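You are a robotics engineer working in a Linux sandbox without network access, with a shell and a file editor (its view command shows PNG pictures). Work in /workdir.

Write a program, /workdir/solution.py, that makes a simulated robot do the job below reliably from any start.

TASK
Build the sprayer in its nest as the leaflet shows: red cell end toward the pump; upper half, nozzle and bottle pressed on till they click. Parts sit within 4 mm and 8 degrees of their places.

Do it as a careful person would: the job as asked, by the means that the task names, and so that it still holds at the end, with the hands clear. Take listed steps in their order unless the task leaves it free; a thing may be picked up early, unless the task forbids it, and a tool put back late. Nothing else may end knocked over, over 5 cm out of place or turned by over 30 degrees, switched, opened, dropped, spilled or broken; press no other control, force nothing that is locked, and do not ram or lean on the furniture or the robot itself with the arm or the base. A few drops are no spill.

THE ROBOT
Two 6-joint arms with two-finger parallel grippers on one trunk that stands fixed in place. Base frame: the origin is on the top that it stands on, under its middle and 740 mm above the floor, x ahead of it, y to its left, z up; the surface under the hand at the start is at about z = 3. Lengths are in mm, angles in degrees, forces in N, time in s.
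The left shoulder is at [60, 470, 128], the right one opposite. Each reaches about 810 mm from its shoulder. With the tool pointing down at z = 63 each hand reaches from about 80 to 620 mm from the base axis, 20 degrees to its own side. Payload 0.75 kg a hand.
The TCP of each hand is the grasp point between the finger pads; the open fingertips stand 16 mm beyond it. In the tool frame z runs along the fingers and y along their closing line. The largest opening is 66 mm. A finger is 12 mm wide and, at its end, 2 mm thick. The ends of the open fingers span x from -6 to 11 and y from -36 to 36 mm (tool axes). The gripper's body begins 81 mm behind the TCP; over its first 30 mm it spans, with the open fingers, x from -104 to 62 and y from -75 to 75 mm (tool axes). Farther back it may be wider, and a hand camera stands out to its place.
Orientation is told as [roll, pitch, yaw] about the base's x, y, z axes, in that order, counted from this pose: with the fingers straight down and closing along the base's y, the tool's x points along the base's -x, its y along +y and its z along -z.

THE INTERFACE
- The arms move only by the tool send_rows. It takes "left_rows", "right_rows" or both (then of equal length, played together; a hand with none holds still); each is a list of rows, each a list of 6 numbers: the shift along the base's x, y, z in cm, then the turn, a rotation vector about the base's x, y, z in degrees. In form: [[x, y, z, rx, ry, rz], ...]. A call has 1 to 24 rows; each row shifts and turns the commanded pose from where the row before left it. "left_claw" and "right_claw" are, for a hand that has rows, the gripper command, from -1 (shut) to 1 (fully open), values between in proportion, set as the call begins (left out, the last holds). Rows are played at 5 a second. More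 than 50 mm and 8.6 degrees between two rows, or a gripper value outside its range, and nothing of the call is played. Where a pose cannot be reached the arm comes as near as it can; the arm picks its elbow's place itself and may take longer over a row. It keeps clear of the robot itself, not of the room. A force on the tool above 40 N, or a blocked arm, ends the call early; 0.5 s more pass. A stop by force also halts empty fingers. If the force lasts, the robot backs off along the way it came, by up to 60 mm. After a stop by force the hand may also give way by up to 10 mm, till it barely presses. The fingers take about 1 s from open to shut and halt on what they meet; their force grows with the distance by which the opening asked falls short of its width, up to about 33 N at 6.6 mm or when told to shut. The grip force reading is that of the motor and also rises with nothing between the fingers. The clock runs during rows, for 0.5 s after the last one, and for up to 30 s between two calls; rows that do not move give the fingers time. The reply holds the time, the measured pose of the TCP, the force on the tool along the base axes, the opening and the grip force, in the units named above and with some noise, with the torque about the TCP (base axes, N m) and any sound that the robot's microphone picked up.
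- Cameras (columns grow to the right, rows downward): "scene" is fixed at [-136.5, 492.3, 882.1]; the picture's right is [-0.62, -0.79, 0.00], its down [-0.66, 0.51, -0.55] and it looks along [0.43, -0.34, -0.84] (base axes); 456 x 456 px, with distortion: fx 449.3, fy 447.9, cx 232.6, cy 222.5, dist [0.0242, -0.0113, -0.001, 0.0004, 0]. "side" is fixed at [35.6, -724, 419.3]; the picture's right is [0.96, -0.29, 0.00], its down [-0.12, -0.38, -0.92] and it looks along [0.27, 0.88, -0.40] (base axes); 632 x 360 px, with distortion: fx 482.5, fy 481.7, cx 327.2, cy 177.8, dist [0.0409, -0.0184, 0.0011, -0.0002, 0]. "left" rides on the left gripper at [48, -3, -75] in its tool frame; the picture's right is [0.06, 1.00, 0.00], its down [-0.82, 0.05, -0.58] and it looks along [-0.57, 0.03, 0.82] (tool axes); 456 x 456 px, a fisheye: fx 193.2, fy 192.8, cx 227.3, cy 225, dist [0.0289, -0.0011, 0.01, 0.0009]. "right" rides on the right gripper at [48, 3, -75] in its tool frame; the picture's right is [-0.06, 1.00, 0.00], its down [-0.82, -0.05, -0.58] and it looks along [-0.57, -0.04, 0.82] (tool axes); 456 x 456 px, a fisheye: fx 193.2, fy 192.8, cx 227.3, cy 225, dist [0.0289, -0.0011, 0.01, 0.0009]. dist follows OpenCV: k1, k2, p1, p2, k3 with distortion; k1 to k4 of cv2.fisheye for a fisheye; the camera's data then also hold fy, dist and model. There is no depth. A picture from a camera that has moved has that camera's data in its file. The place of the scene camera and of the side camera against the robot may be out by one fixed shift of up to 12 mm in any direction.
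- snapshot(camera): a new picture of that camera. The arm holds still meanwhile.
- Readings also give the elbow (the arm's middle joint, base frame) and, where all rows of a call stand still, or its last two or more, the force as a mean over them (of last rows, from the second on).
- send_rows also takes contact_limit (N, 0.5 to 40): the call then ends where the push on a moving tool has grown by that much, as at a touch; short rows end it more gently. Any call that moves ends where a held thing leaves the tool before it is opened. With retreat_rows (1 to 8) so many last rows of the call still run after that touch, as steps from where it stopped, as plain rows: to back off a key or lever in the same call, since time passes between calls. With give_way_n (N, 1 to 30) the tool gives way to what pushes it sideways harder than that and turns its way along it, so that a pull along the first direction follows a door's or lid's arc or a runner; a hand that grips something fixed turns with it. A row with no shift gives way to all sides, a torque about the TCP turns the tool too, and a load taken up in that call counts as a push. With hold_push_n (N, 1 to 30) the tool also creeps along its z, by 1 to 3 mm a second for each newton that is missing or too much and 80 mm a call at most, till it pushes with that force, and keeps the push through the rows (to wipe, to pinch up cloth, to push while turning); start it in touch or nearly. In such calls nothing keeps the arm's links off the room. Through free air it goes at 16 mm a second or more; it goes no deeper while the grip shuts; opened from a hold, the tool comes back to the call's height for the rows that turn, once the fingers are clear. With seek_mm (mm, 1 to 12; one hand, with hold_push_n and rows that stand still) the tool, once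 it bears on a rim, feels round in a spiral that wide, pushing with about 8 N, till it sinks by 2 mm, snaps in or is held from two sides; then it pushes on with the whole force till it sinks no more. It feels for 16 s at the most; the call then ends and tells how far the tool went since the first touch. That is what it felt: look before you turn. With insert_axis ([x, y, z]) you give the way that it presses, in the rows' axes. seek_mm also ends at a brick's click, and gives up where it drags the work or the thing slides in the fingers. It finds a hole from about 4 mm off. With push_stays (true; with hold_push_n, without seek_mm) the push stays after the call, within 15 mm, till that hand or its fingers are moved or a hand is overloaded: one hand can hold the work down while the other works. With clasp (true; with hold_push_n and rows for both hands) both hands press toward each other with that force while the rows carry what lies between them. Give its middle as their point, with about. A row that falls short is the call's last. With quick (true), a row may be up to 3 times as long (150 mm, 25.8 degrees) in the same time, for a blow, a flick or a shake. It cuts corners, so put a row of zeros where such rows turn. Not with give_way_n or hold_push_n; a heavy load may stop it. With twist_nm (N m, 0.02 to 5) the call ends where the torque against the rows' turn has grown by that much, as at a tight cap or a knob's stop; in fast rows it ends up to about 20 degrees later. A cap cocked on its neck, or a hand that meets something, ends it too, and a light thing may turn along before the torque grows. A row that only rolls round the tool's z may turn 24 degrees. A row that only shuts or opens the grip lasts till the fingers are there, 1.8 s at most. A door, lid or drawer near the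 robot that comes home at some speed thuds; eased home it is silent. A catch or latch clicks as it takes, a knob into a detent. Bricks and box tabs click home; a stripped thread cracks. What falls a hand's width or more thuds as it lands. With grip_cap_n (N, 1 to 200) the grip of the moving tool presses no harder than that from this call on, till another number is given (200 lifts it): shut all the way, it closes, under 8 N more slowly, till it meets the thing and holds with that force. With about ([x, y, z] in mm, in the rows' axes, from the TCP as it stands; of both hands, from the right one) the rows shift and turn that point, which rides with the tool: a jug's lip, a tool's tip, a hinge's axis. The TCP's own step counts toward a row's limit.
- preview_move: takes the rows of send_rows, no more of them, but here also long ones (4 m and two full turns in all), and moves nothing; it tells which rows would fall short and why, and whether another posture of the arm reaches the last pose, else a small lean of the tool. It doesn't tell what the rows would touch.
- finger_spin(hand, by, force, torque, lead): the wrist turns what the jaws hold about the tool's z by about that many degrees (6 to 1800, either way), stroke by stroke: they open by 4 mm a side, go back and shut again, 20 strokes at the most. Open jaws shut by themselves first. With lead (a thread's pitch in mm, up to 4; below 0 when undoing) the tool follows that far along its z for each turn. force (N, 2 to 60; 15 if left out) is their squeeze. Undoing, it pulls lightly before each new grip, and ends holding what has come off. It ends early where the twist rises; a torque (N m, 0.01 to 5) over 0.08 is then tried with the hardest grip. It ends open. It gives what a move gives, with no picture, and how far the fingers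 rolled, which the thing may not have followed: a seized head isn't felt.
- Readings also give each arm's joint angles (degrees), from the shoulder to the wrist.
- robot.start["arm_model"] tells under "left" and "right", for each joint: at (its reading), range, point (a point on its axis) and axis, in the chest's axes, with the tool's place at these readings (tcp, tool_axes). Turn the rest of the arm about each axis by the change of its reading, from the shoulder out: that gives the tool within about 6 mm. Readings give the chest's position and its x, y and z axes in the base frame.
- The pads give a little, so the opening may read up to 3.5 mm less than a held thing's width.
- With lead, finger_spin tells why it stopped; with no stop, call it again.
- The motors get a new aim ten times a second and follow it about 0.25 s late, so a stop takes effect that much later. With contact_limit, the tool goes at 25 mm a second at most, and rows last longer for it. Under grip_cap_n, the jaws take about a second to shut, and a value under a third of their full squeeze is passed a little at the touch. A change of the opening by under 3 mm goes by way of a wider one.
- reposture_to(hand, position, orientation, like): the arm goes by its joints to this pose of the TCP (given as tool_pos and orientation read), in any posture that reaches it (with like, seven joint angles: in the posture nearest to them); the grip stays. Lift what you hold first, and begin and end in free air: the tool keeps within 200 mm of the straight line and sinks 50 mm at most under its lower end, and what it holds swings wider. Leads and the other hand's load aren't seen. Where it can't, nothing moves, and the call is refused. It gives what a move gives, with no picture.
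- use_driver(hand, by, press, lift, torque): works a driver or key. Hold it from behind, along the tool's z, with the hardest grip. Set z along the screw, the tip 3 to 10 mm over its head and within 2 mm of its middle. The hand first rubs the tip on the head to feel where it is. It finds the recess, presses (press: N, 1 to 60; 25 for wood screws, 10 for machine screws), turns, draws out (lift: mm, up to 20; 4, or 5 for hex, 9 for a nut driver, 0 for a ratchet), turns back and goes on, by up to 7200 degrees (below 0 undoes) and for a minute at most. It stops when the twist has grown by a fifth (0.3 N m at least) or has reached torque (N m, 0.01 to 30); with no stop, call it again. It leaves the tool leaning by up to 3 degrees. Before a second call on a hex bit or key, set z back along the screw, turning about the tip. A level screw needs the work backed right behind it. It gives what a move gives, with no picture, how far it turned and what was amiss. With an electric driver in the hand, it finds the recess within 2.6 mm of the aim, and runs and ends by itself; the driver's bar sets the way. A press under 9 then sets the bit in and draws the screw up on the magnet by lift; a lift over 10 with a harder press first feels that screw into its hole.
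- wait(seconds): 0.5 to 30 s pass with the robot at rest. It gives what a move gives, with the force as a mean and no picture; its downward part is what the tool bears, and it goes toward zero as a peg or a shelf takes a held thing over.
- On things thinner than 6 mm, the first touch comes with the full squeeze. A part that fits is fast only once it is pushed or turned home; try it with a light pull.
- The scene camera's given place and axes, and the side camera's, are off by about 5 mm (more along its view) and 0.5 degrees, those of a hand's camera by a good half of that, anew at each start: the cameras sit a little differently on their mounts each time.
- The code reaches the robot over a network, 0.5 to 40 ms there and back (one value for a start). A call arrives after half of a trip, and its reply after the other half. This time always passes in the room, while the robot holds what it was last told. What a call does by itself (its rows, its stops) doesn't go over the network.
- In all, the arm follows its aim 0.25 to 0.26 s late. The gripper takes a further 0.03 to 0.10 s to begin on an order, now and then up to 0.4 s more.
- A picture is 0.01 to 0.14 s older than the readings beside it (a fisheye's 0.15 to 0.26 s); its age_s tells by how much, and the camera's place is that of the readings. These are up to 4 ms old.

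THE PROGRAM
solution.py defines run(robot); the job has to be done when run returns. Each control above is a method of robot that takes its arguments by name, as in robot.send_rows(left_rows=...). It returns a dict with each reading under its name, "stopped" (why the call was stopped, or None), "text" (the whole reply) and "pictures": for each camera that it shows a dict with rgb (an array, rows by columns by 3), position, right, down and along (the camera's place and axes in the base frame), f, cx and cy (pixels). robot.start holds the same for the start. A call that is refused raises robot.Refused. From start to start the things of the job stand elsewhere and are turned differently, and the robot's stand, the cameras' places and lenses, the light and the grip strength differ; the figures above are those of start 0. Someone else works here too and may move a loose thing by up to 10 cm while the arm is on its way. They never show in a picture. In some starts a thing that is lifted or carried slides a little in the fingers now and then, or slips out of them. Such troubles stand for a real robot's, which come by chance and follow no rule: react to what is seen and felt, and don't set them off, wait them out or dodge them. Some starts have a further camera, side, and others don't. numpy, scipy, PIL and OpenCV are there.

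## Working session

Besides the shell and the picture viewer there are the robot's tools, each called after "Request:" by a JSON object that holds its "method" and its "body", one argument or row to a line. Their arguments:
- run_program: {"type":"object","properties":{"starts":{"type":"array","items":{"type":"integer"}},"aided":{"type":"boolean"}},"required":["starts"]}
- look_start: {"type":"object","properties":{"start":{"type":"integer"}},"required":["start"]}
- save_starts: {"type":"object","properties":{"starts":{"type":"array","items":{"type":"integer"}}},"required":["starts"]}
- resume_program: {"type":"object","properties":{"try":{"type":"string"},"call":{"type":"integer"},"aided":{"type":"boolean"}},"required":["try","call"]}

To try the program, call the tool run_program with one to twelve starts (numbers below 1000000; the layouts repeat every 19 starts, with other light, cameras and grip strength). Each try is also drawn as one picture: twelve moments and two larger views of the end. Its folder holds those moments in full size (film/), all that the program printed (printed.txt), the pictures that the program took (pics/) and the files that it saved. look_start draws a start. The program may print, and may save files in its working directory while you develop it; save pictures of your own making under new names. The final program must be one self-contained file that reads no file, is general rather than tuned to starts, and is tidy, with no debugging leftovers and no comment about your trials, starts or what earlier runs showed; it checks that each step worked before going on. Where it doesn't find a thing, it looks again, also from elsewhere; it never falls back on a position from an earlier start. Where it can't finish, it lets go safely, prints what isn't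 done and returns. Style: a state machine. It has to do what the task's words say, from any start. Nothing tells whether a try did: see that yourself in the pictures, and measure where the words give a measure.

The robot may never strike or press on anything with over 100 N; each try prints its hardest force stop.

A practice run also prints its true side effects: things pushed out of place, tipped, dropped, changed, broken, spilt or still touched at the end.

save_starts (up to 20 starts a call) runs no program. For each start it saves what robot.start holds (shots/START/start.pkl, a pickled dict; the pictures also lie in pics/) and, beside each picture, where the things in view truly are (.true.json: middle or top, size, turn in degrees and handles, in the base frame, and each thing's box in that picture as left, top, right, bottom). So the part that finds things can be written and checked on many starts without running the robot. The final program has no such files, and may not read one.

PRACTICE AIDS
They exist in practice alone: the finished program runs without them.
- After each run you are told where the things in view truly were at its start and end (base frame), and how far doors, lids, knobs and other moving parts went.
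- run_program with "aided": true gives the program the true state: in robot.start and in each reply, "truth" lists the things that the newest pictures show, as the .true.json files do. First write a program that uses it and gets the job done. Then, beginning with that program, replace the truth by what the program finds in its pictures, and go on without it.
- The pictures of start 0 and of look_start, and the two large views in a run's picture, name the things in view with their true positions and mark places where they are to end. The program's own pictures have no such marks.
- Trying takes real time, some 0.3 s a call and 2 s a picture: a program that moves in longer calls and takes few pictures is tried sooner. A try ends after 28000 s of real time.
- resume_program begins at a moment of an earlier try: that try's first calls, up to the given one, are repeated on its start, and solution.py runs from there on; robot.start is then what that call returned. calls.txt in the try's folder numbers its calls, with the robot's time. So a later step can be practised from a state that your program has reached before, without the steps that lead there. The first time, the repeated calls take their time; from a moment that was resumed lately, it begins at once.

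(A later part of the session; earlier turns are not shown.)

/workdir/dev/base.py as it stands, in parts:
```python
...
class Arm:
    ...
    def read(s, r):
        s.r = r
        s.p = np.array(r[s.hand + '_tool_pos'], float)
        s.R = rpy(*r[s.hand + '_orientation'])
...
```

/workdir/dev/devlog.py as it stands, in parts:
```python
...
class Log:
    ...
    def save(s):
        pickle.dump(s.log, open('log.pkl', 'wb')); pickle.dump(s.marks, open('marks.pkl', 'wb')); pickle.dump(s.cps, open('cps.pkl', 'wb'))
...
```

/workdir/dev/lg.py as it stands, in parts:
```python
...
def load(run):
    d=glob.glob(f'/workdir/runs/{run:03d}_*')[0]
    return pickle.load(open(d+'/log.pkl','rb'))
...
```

View /workdir/runs/078_start316/film.png

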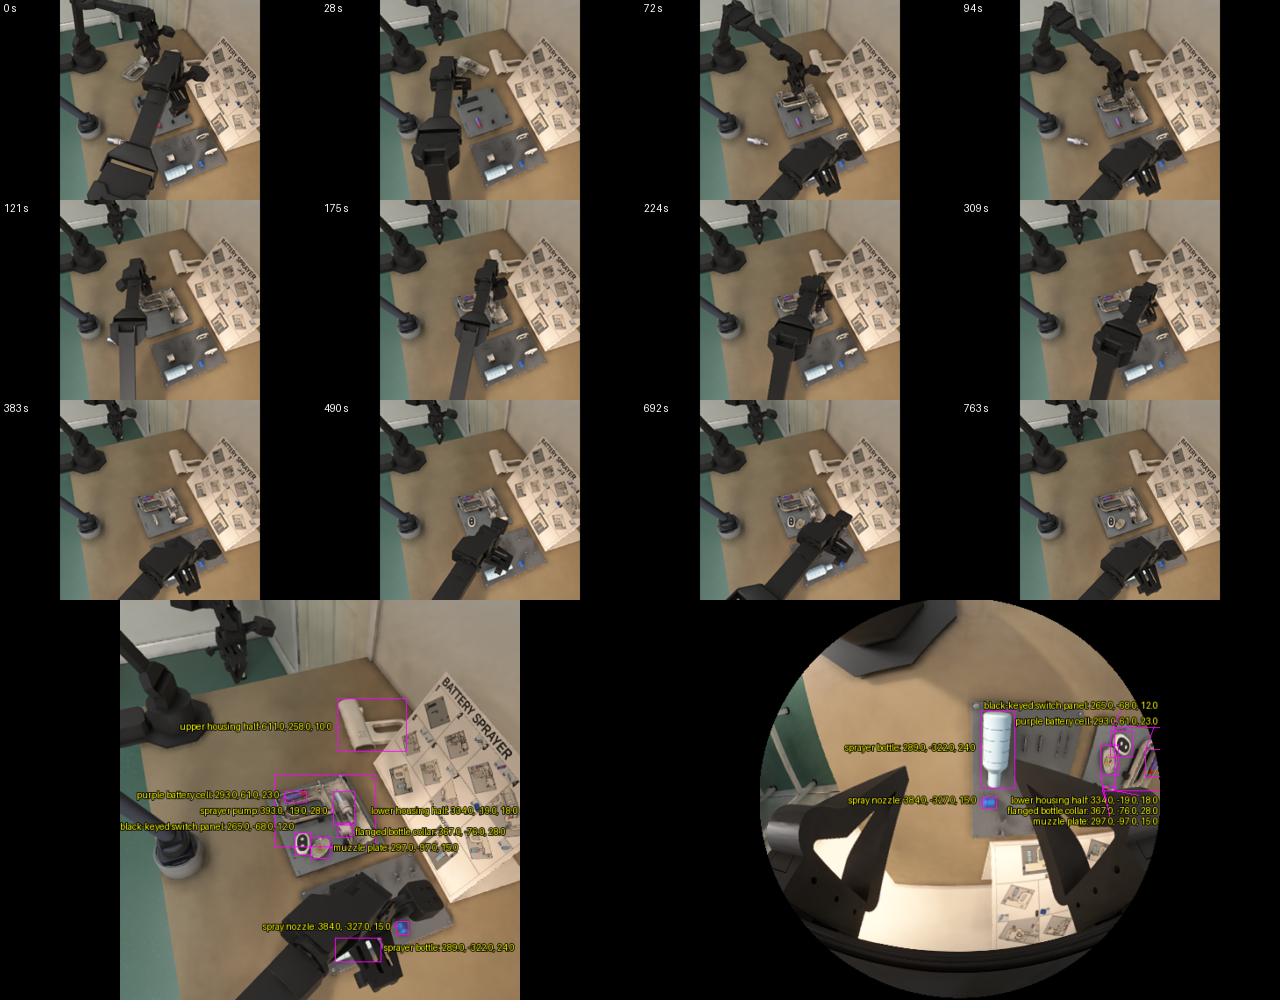

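```bash
cd /workdir && cat > /tmp/mont.py <<'E'
import sys
from PIL import Image, ImageDraw
run,out=sys.argv[1:3]
sel=['/workdir/runs/%s/pics/%s_%s.png'%(run,n[:-1],'left' if n[-1]=='l' else 'right') for n in sys.argv[3:]]
W=456;n=len(sel)
im=Image.new('RGB',(W*4,W*((n+3)//4)))
for i,f in enumerate(sel):
    p=Image.open(f).convert('RGB'); ImageDraw.Draw(p).text((5,5),f.split('/')[-1],fill='yellow')
    im.paste(p,((i%4)*W,(i//4)*W))
im.save(out)
E
python /tmp/mont.py 078_start316 /tmp/m316.png 290r 306l 308l 315r 317r 321l 323l 341r 344l 350r 392r 394r 404r 409r 419r 421r; sed -n 255,305p runs/078_start316/calls.txt | tr '\n' ';'; python /tmp/mont.py 078_start300 /tmp/m300b.png 457l 471r 473r 480r 482r 485r 489r 504r 521l 800l 804r 1002r 1270r 1272r 1274r 1282l
```

```text
255 340.9 s snapshot;256 342.6 s send_rows;257 343.8 s send_rows;258 344.9 s send_rows;259 346.1 s send_rows;260 347.2 s send_rows;261 348.4 s send_rows;262 349.5 s send_rows;263 350.4 s send_rows;264 352.6 s send_rows;265 353.7 s send_rows;266 355.5 s send_rows;267 360.1 s send_rows;268 363.9 s send_rows;269 363.9 s snapshot;270 365.7 s send_rows;271 365.7 s snapshot;272 367.2 s send_rows;273 368.3 s send_rows;274 369.7 s send_rows;275 370.8 s send_rows;276 374.4 s send_rows;277 378.2 s send_rows;278 378.2 s snapshot;279 380.1 s send_rows;280 380.1 s snapshot;281 383.5 s send_rows;282 388.5 s send_rows;283 388.5 s snapshot;284 390.4 s send_rows;285 390.4 s snapshot;286 391.5 s send_rows;287 392.4 s send_rows;288 393.4 s send_rows;289 394.3 s send_rows;290 395.2 s send_rows;291 396.2 s send_rows;292 397.1 s send_rows;293 398.1 s send_rows;294 399.0 s send_rows;295 399.9 s send_rows;296 401.1 s send_rows;297 402.2 s send_rows;298 404.0 s send_rows;299 405.1 s send_rows;300 410.1 s send_rows;301 413.9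 s send_rows;302 413.9 s snapshot;303 417.6 s send_rows;304 422.6 s send_rows;305 422.6 s snapshot;
```

View /tmp/m316.png

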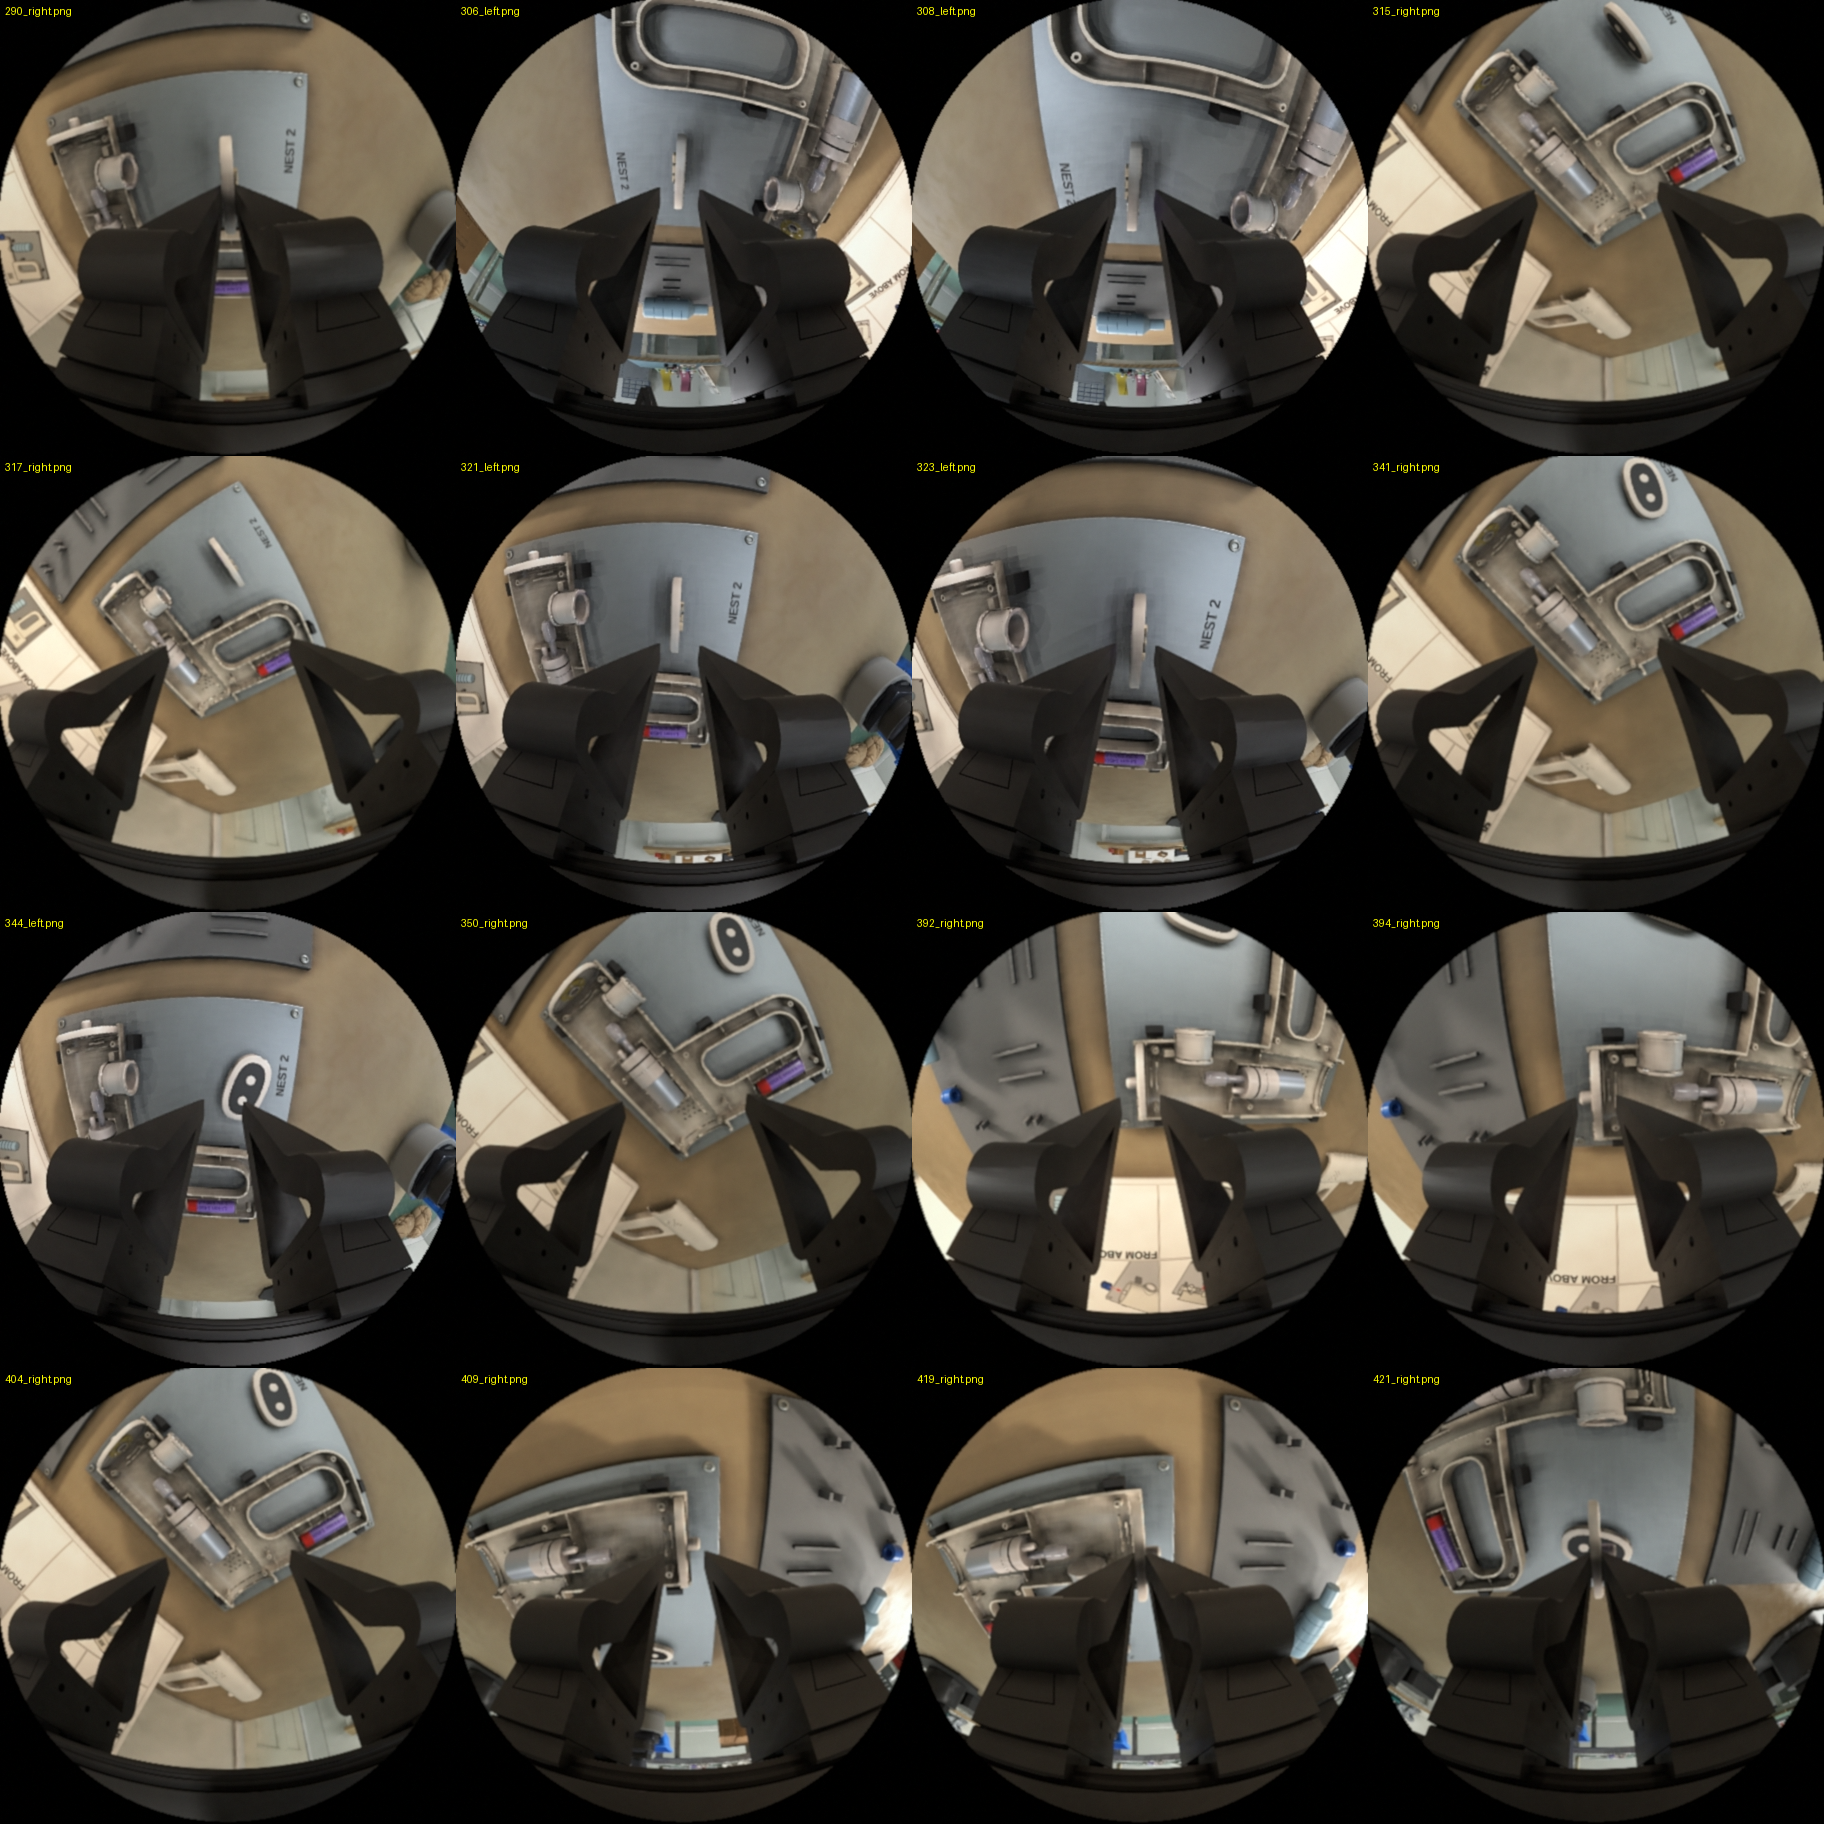

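View /tmp/m300b.png

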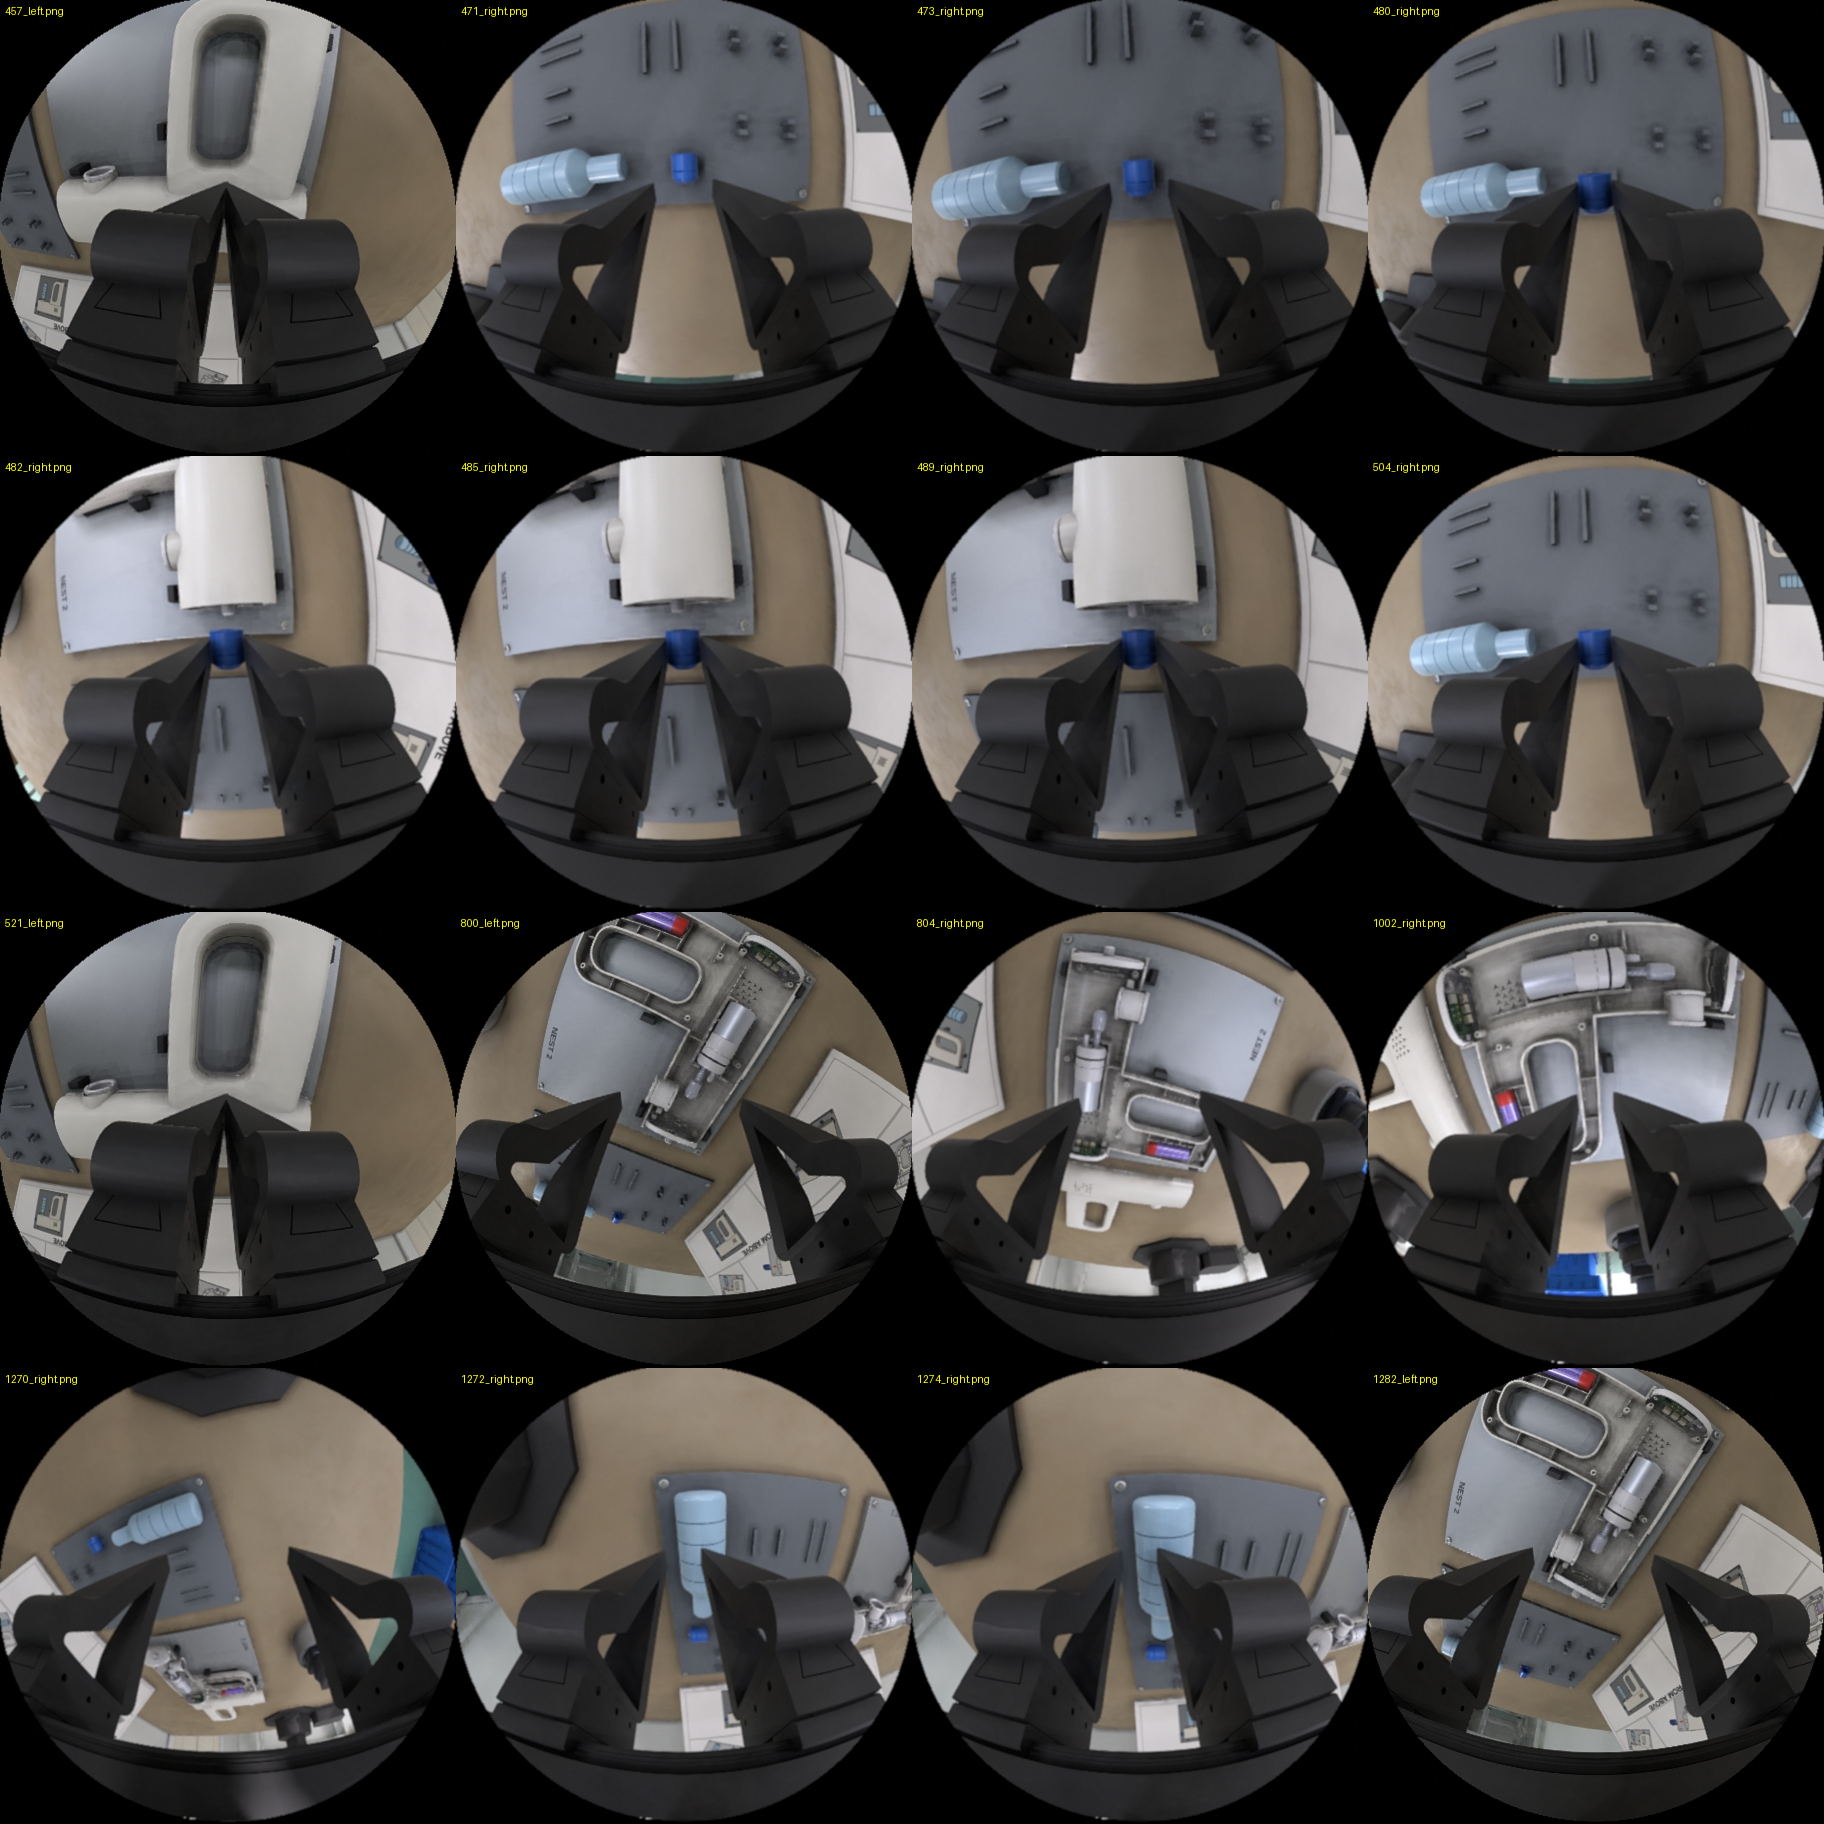

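```bash
cd /workdir && md5sum solution.py && cat dev/ev.py | head -40; cat runs/078_start322/pics/002_left.json; echo; sed -n '/^class View/,/def pixels/p' src/c*.py; ls start0 start0/pics; python - <<'E'
import json,glob
for f in glob.glob('/workdir/shots/0/pics/*.true.json')[:1]+glob.glob('/workdir/start0/pics/*scene*.json'):
    print(f, open(f).read()[:1500])
E
```

```text
020e720c3c45a02ce19fa87c49f17437  solution.py
exec(open('/workdir/dev/use.py').read()); exec(open('/workdir/dev/devlog.py').read())
DBG[0]=False
def study(): pass
class R0:
    log=[0]; Refused=KeyError
    def note(s,v): pass
def items(runs,sel=lambda d:True):
    for run in runs:
        start,D=pickle.load(open(f'/workdir/dev/ds_{run}.pkl','rb')); r=R0(); r.start=start; b=Job(r)
        for d in D:
            d['held']=next((h[0] for _,h in d['cp']['arms'] if h),None)
            if not sel(d): continue
            restore(b,d["cp"]); b.__dict__.pop("study",None); arm=next(a for a in b.arms if a.side==d['side']); v=View(d['pic']); v.raw=d['pic']['rgb']; v.pose=arm.pose()@arm.mount
            yield b,arm,v,d
RUNS=[f'044_start{s}' for s in (30,31,33,34,35,36,37)]
{"position": [301.8, 47.0, 288.6], "right": [-0.0533, 0.9983, 0.0234], "down": [0.826, 0.0308, 0.5629], "along": [0.5612, 0.0494, -0.8262], "f": 193.2, "cx": 227.3, "cy": 225.0, "fy": 192.8, "dist": [0.0289, -0.0011, 0.01, 0.0009], "model": "fisheye", "age_s": 0.188}
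class View:
    """One picture of a hand's fisheye camera."""

    def __init__(self, picture):
        self.rgb = cv2.GaussianBlur(picture['rgb'].astype(np.float32), (0, 0), 0.5)
        self.focal = np.array([picture['f'], picture['fy']])
        self.centre = np.array([picture['cx'], picture['cy']])
        self.dist = np.array(picture['dist'])
        u, _, v = np.linalg.svd(np.array([picture['right'], picture['down'], picture['along']]).T)
        self.told = frame(picture['position'])
        self.told[:3, :3] = u @ v
        self.pose = self.told
        red, green, blue = cv2.split(self.rgb + 8)
        cool = 2 * (blue - red) / (blue + red)
        self.tints = {'dark': -np.log(red + green + blue + 70), 'white': blue / 128, 'shell': blue / 128,
                      'grey': cool, 'blue': cool, 'pale': blue / 128 + 3 * cool, 'cream': red / 128 - 2 * cool,
                      'cell': (red + blue - 2 * green) / 250, 'any': cv2.merge([green / 128, cool * 2])}

    def pixels(self, points):
start0:
pics

start0/pics:
000_left.json
000_left.png
000_right.json
000_right.png
000_scene.json
000_scene.png
000_side.json
000_side.png
/workdir/shots/0/pics/000_side.true.json {"time_s": 0.0, "things": [{"name": "lower housing half", "centre": [160.0, 267.0, 8.0], "size": [200.0, 181.0, 20.0], "yaw": -68.0, "tilt": 2, "foot_top_z": [-6.0, 22.0], "box": [190, 153, 250, 184]}, {"name": "sprayer pump", "centre": [370.0, -110.0, 12.0], "size": [94.0, 24.0, 24.0], "yaw": -8.0, "tilt": 90, "foot_top_z": [0.0, 24.0], "box": [382, 234, 438, 252]}, {"name": "purple battery cell", "centre": [309.0, 49.0, 15.0], "size": [15.0, 50.0, 14.0], "yaw": -113.0, "tilt": 0, "foot_top_z": [8.0, 22.0], "box": [330, 200, 357, 209]}, {"name": "flanged bottle collar", "centre": [230.0, -211.0, 20.0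], "size": [27.0, 27.0, 22.0], "yaw": -90.0, "tilt": 90, "foot_top_z": [5.0, 34.0], "box": [339, 278, 361, 301]}, {"name": "black-keyed switch panel", "centre": [395.0, -174.0, 23.0], "size": [55.0, 33.0, 8.0], "yaw": 0.0, "tilt": 90, "foot_top_z": [6.0, 40.0], "box": [427, 243, 462, 266]}, {"name": "muzzle plate", "centre": [395.0, -251.0, 23.0], "size": [55.0, 33.0, 14.0], "yaw": 0.0, "tilt": 90, "foot_top_z": [6.0, 40.0], "box": [452, 269, 490, 294]}, {"name": "upper housing half", "centre": [445.0, 387.0, 10.0], "size": [200.0, 181.0, 20.0], "yaw": -85.0, "tilt": 0, "foot_top_z": [0.0, 20.0], "box": [316, 126, 401, 158]}, {"name": "spray nozzle", "centre": [334.0, -277.0, 15.0], "size": [18.0, 18.0, 20.0], "yaw": 0.0, "tilt": 90, "foot_top_z": [5.0, 24.0], "box": [433, 298, 451, 317]}, {"name": "sprayer bottle", "centre": [239.0, -272.0, 24.0], "size": [36.0, 36.0, 109.0], "y
/workdir/start0/pics/000_scene.json {"position": [-136.5, 492.3, 882.1], "right": [-0.6163, -0.7875, 0.0], "down": [-0.6577, 0.5147, -0.55], "along": [0.4331, -0.339, -0.8352], "f": 449.3, "cx": 232.6, "cy": 222.5, "fy": 447.9, "dist": [0.0242, -0.0113, -0.001, 0.0004, 0], "model": "radial", "age_s": 0.047}
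```

Request:
{"method": "save_starts", "body": {
  "starts": [322]
}}

```text
shots/322: start.pkl, pics/000_scene.true.json, pics/000_right.true.json, pics/000_left.true.json, pics/000_side.true.json
```

Request:
{"method": "run_program", "body": {
  "starts": [323,324,325,326]
}}

```text
start 323: the program ran to its end; ended at 787 s after 589 calls; force stops 0; side effects: none; picture: runs/080_start323/film.png
truly, at the start (base frame, mm): lower housing half middle [160.0, 267.0, 8.0], turned -68.0 degrees; sprayer pump middle [370.0, -110.0, 12.0], turned -8.0 degrees; purple battery cell middle [309.0, 49.0, 15.0], turned -113.0 degrees; flanged bottle collar middle [230.0, -211.0, 20.0], turned -90.0 degrees; black-keyed switch panel middle [395.0, -174.0, 23.0], turned 0.0 degrees; muzzle plate middle [395.0, -251.0, 23.0], turned 0.0 degrees; upper housing half middle [445.0, 387.0, 10.0], turned -85.0 degrees; spray nozzle middle [334.0, -277.0, 15.0], turned 0.0 degrees; sprayer bottle middle [239.0, -272.0, 24.0], turned -90.0 degrees; sprayer leaflet middle [552.0, -105.0, 133.0], turned -88.0 degrees
truly, at the end (base frame, mm): lower housing half middle [284.0, 30.0, 18.0], turned -89.0 degrees; sprayer pump middle [343.0, 27.0, 28.0], turned -89.0 degrees; purple battery cell middle [245.0, 109.0, 23.0], turned -89.0 degrees; flanged bottle collar middle [317.0, -28.0, 28.0], turned -90.0 degrees; black-keyed switch panel middle [342.0, 124.0, 28.0], turned 1.0 degrees; muzzle plate middle [345.0, -69.0, 28.0], turned 1.0 degrees; upper housing half middle [284.0, 30.0, 38.0], turned -89.0 degrees; spray nozzle middle [345.0, -78.0, 27.0], turned 0.0 degrees; sprayer bottle middle [272.0, -28.0, 27.0], turned -90.0 degrees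; sprayer leaflet middle [552.0, -105.0, 133.0], turned -88.0 degrees
The sprayer is built.

start 324: the program ran to its end; ended at 670 s after 505 calls; force stops 0; side effects: none; picture: runs/080_start324/film.png
truly, at the start (base frame, mm): lower housing half middle [142.0, 186.0, 8.0], turned -64.0 degrees; sprayer pump middle [96.0, -175.0, 12.0], turned 114.0 degrees; purple battery cell middle [303.0, -473.0, 7.0], turned -128.0 degrees; flanged bottle collar middle [230.0, -261.0, 20.0], turned -90.0 degrees; black-keyed switch panel middle [395.0, -224.0, 23.0], turned 0.0 degrees; muzzle plate middle [395.0, -301.0, 23.0], turned 0.0 degrees; upper housing half middle [470.0, 399.0, 10.0], turned 76.0 degrees; spray nozzle middle [334.0, -327.0, 15.0], turned 0.0 degrees; sprayer bottle middle [239.0, -322.0, 24.0], turned -90.0 degrees; sprayer leaflet middle [560.0, -90.0, 133.0], turned -92.0 degrees
truly, at the end (base frame, mm): lower housing half middle [284.0, -20.0, 18.0], turned -90.0 degrees; sprayer pump middle [344.0, -22.0, 28.0], turned -89.0 degrees; flanged bottle collar middle [318.0, -77.0, 28.0], turned -89.0 degrees; black-keyed switch panel middle [342.0, 75.0, 28.0], turned 0.0 degrees; muzzle plate middle [345.0, -118.0, 28.0], turned 0.0 degrees; upper housing half middle [284.0, -20.0, 38.0], turned -89.0 degrees; spray nozzle middle [345.0, -127.0, 28.0], turned 0.0 degrees; sprayer bottle middle [272.0, -78.0, 28.0], turned -89.0 degrees; sprayer leaflet middle [560.0, -90.0, 133.0], turned -92.0 degrees
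truly, parts that move: door lever turns from 0 (shut) to 40 (open) degrees: -0 at the start, -0 to -0 on the way, -0 at the end
The sprayer is built.

start 325: the program ran to its end; ended at 689 s after 535 calls; force stops 0; side effects: none; picture: runs/080_start325/film.png
truly, at the start (base frame, mm): lower housing half middle [178.0, 266.0, 8.0], turned -66.0 degrees; sprayer pump middle [124.0, -123.0, 12.0], turned 116.0 degrees; purple battery cell middle [299.0, 98.0, 15.0], turned 109.0 degrees; flanged bottle collar middle [230.0, -261.0, 20.0], turned -90.0 degrees; black-keyed switch panel middle [395.0, -225.0, 23.0], turned 0.0 degrees; muzzle plate middle [395.0, -301.0, 23.0], turned 0.0 degrees; upper housing half middle [492.0, 354.0, 10.0], turned 136.0 degrees; spray nozzle middle [334.0, -327.0, 15.0], turned 0.0 degrees; sprayer bottle middle [239.0, -322.0, 24.0], turned -90.0 degrees; sprayer leaflet middle [573.0, -178.0, 133.0], turned -93.0 degrees
truly, at the end (base frame, mm): lower housing half middle [284.0, -19.0, 18.0], turned -89.0 degrees; sprayer pump middle [343.0, -21.0, 28.0], turned -89.0 degrees; purple battery cell middle [245.0, 60.0, 23.0], turned -89.0 degrees; flanged bottle collar middle [317.0, -76.0, 28.0], turned -90.0 degrees; black-keyed switch panel middle [342.0, 76.0, 28.0], turned 1.0 degrees; muzzle plate middle [344.0, -117.0, 28.0], turned 0.0 degrees; upper housing half middle [283.0, -18.0, 38.0], turned -90.0 degrees; spray nozzle middle [344.0, -127.0, 27.0], turned 0.0 degrees; sprayer bottle middle [271.0, -76.0, 27.0], turned -90.0 degrees; sprayer leaflet middle [573.0, -178.0, 133.0], turned -93.0 degrees
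truly, parts that move: door lever turns from 0 (shut) to 40 (open) degrees: -0 at the start, -0 to -0 on the way, -0 at the end
Setback: the nozzle is not where it was
The sprayer is built.

start 326: the program ran to its end; ended at 561 s after 407 calls; force stops 0; side effects: none; picture: runs/080_start326/film.png
truly, at the start (base frame, mm): lower housing half middle [207.0, 248.0, 8.0], turned -96.0 degrees; sprayer pump middle [154.0, -172.0, 18.0], turned 110.0 degrees; purple battery cell middle [276.0, -406.0, 7.0], turned -86.0 degrees; flanged bottle collar middle [130.0, -261.0, 20.0], turned -90.0 degrees; black-keyed switch panel middle [295.0, -225.0, 23.0], turned 0.0 degrees; muzzle plate middle [295.0, -301.0, 23.0], turned 0.0 degrees; upper housing half middle [448.0, 301.0, 10.0], turned 175.0 degrees; spray nozzle middle [234.0, -327.0, 15.0], turned 0.0 degrees; sprayer bottle middle [139.0, -322.0, 24.0], turned -90.0 degrees; sprayer leaflet middle [468.0, -129.0, 133.0], turned -93.0 degrees
truly, at the end (base frame, mm): lower housing half middle [184.0, -19.0, 18.0], turned -89.0 degrees; sprayer pump middle [243.0, -19.0, 28.0], turned -89.0 degrees; purple battery cell middle [145.0, 62.0, 23.0], turned -89.0 degrees; flanged bottle collar middle [217.0, -77.0, 28.0], turned -90.0 degrees; black-keyed switch panel middle [242.0, 75.0, 28.0], turned 1.0 degrees; muzzle plate middle [244.0, -118.0, 28.0], turned 1.0 degrees; upper housing half middle [183.0, -19.0, 38.0], turned -90.0 degrees; spray nozzle middle [244.0, -128.0, 27.0], turned 0.0 degrees; sprayer bottle middle [171.0, -77.0, 27.0], turned -90.0 degrees; sprayer leaflet middle [468.0, -129.0, 133.0], turned -93.0 degrees
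The sprayer is built.
```

```bash
cd /workdir && md5sum solution.py solution_078.py && cat > /tmp/cellpics.py <<'E'
import glob,json,numpy as np,cv2
from PIL import Image, ImageDraw
runs=['078_start%d'%s for s in (312,313,314,315,317,318,319,320,321,322)]+['080_start%d'%s for s in (323,324,325,326)]
W=456; im=Image.new('RGB',(W*4,W*4))
for i,run in enumerate(runs):
    fs=sorted((f for f in glob.glob('/workdir/runs/%s/pics/*.png'%run) if 'left' in f or 'right' in f),key=lambda n:int(n.split('/')[-1].split('_')[0]))
    good=[]
    for f in fs:
        a=np.array(Image.open(f).convert('RGB')).astype(int); r,g,b=a.transpose(2,0,1)
        red=((r>g*2+15)&(r>b*2+15)&(r>70)); pur=((b>g*1.3+8)&(r>g*1.08+4)&(b>r))
        near=cv2.dilate(pur.astype(np.uint8),np.ones((15,15)))>0
        j=json.load(open(f[:-3]+'json'))
        if (red&near).sum()>40 and pur.sum()>250 and j['position'][2]>165: good.append(f)
    f=good[-1]; print(run,[g.split('/')[-1][:-4] for g in good[-4:]],'of',fs[-1].split('/')[-1])
    p=Image.open(f).convert('RGB'); ImageDraw.Draw(p).text((5,5),run[-3:]+' '+f.split('/')[-1],fill='yellow')
    im.paste(p,((i%4)*W,(i//4)*W))
im.save('/tmp/cells.png')
E
python /tmp/cellpics.py
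```

```text
020e720c3c45a02ce19fa87c49f17437  solution.py
020e720c3c45a02ce19fa87c49f17437  solution_078.py
078_start312 ['135_left', '175_right', '416_left', '420_right'] of 604_right.png
078_start313 ['016_left', '131_left', '200_left', '471_left'] of 635_right.png
078_start314 ['029_right', '124_right', '163_left', '403_right'] of 557_right.png
078_start315 ['186_left', '193_left', '457_left', '588_left'] of 853_right.png
078_start317 ['406_right', '411_left', '414_right', '416_right'] of 591_right.png
078_start318 ['168_right', '180_right', '240_left', '481_left'] of 621_right.png
078_start319 ['044_right', '166_left', '392_left', '394_left'] of 563_left.png
078_start320 ['030_right', '126_left', '378_left', '380_left'] of 561_left.png
078_start321 ['174_left', '482_left', '484_left'] of 635_right.png
078_start322 ['136_right', '160_right', '211_right', '496_right'] of 663_right.png
080_start323 ['094_left', '131_left', '483_left', '485_left'] of 638_right.png
080_start324 ['404_left', '406_left', '409_right'] of 550_right.png
080_start325 ['103_right', '175_right', '394_left', '397_right'] of 583_right.png
080_start326 ['303_right', '308_left', '311_right', '313_right'] of 451_right.png
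```

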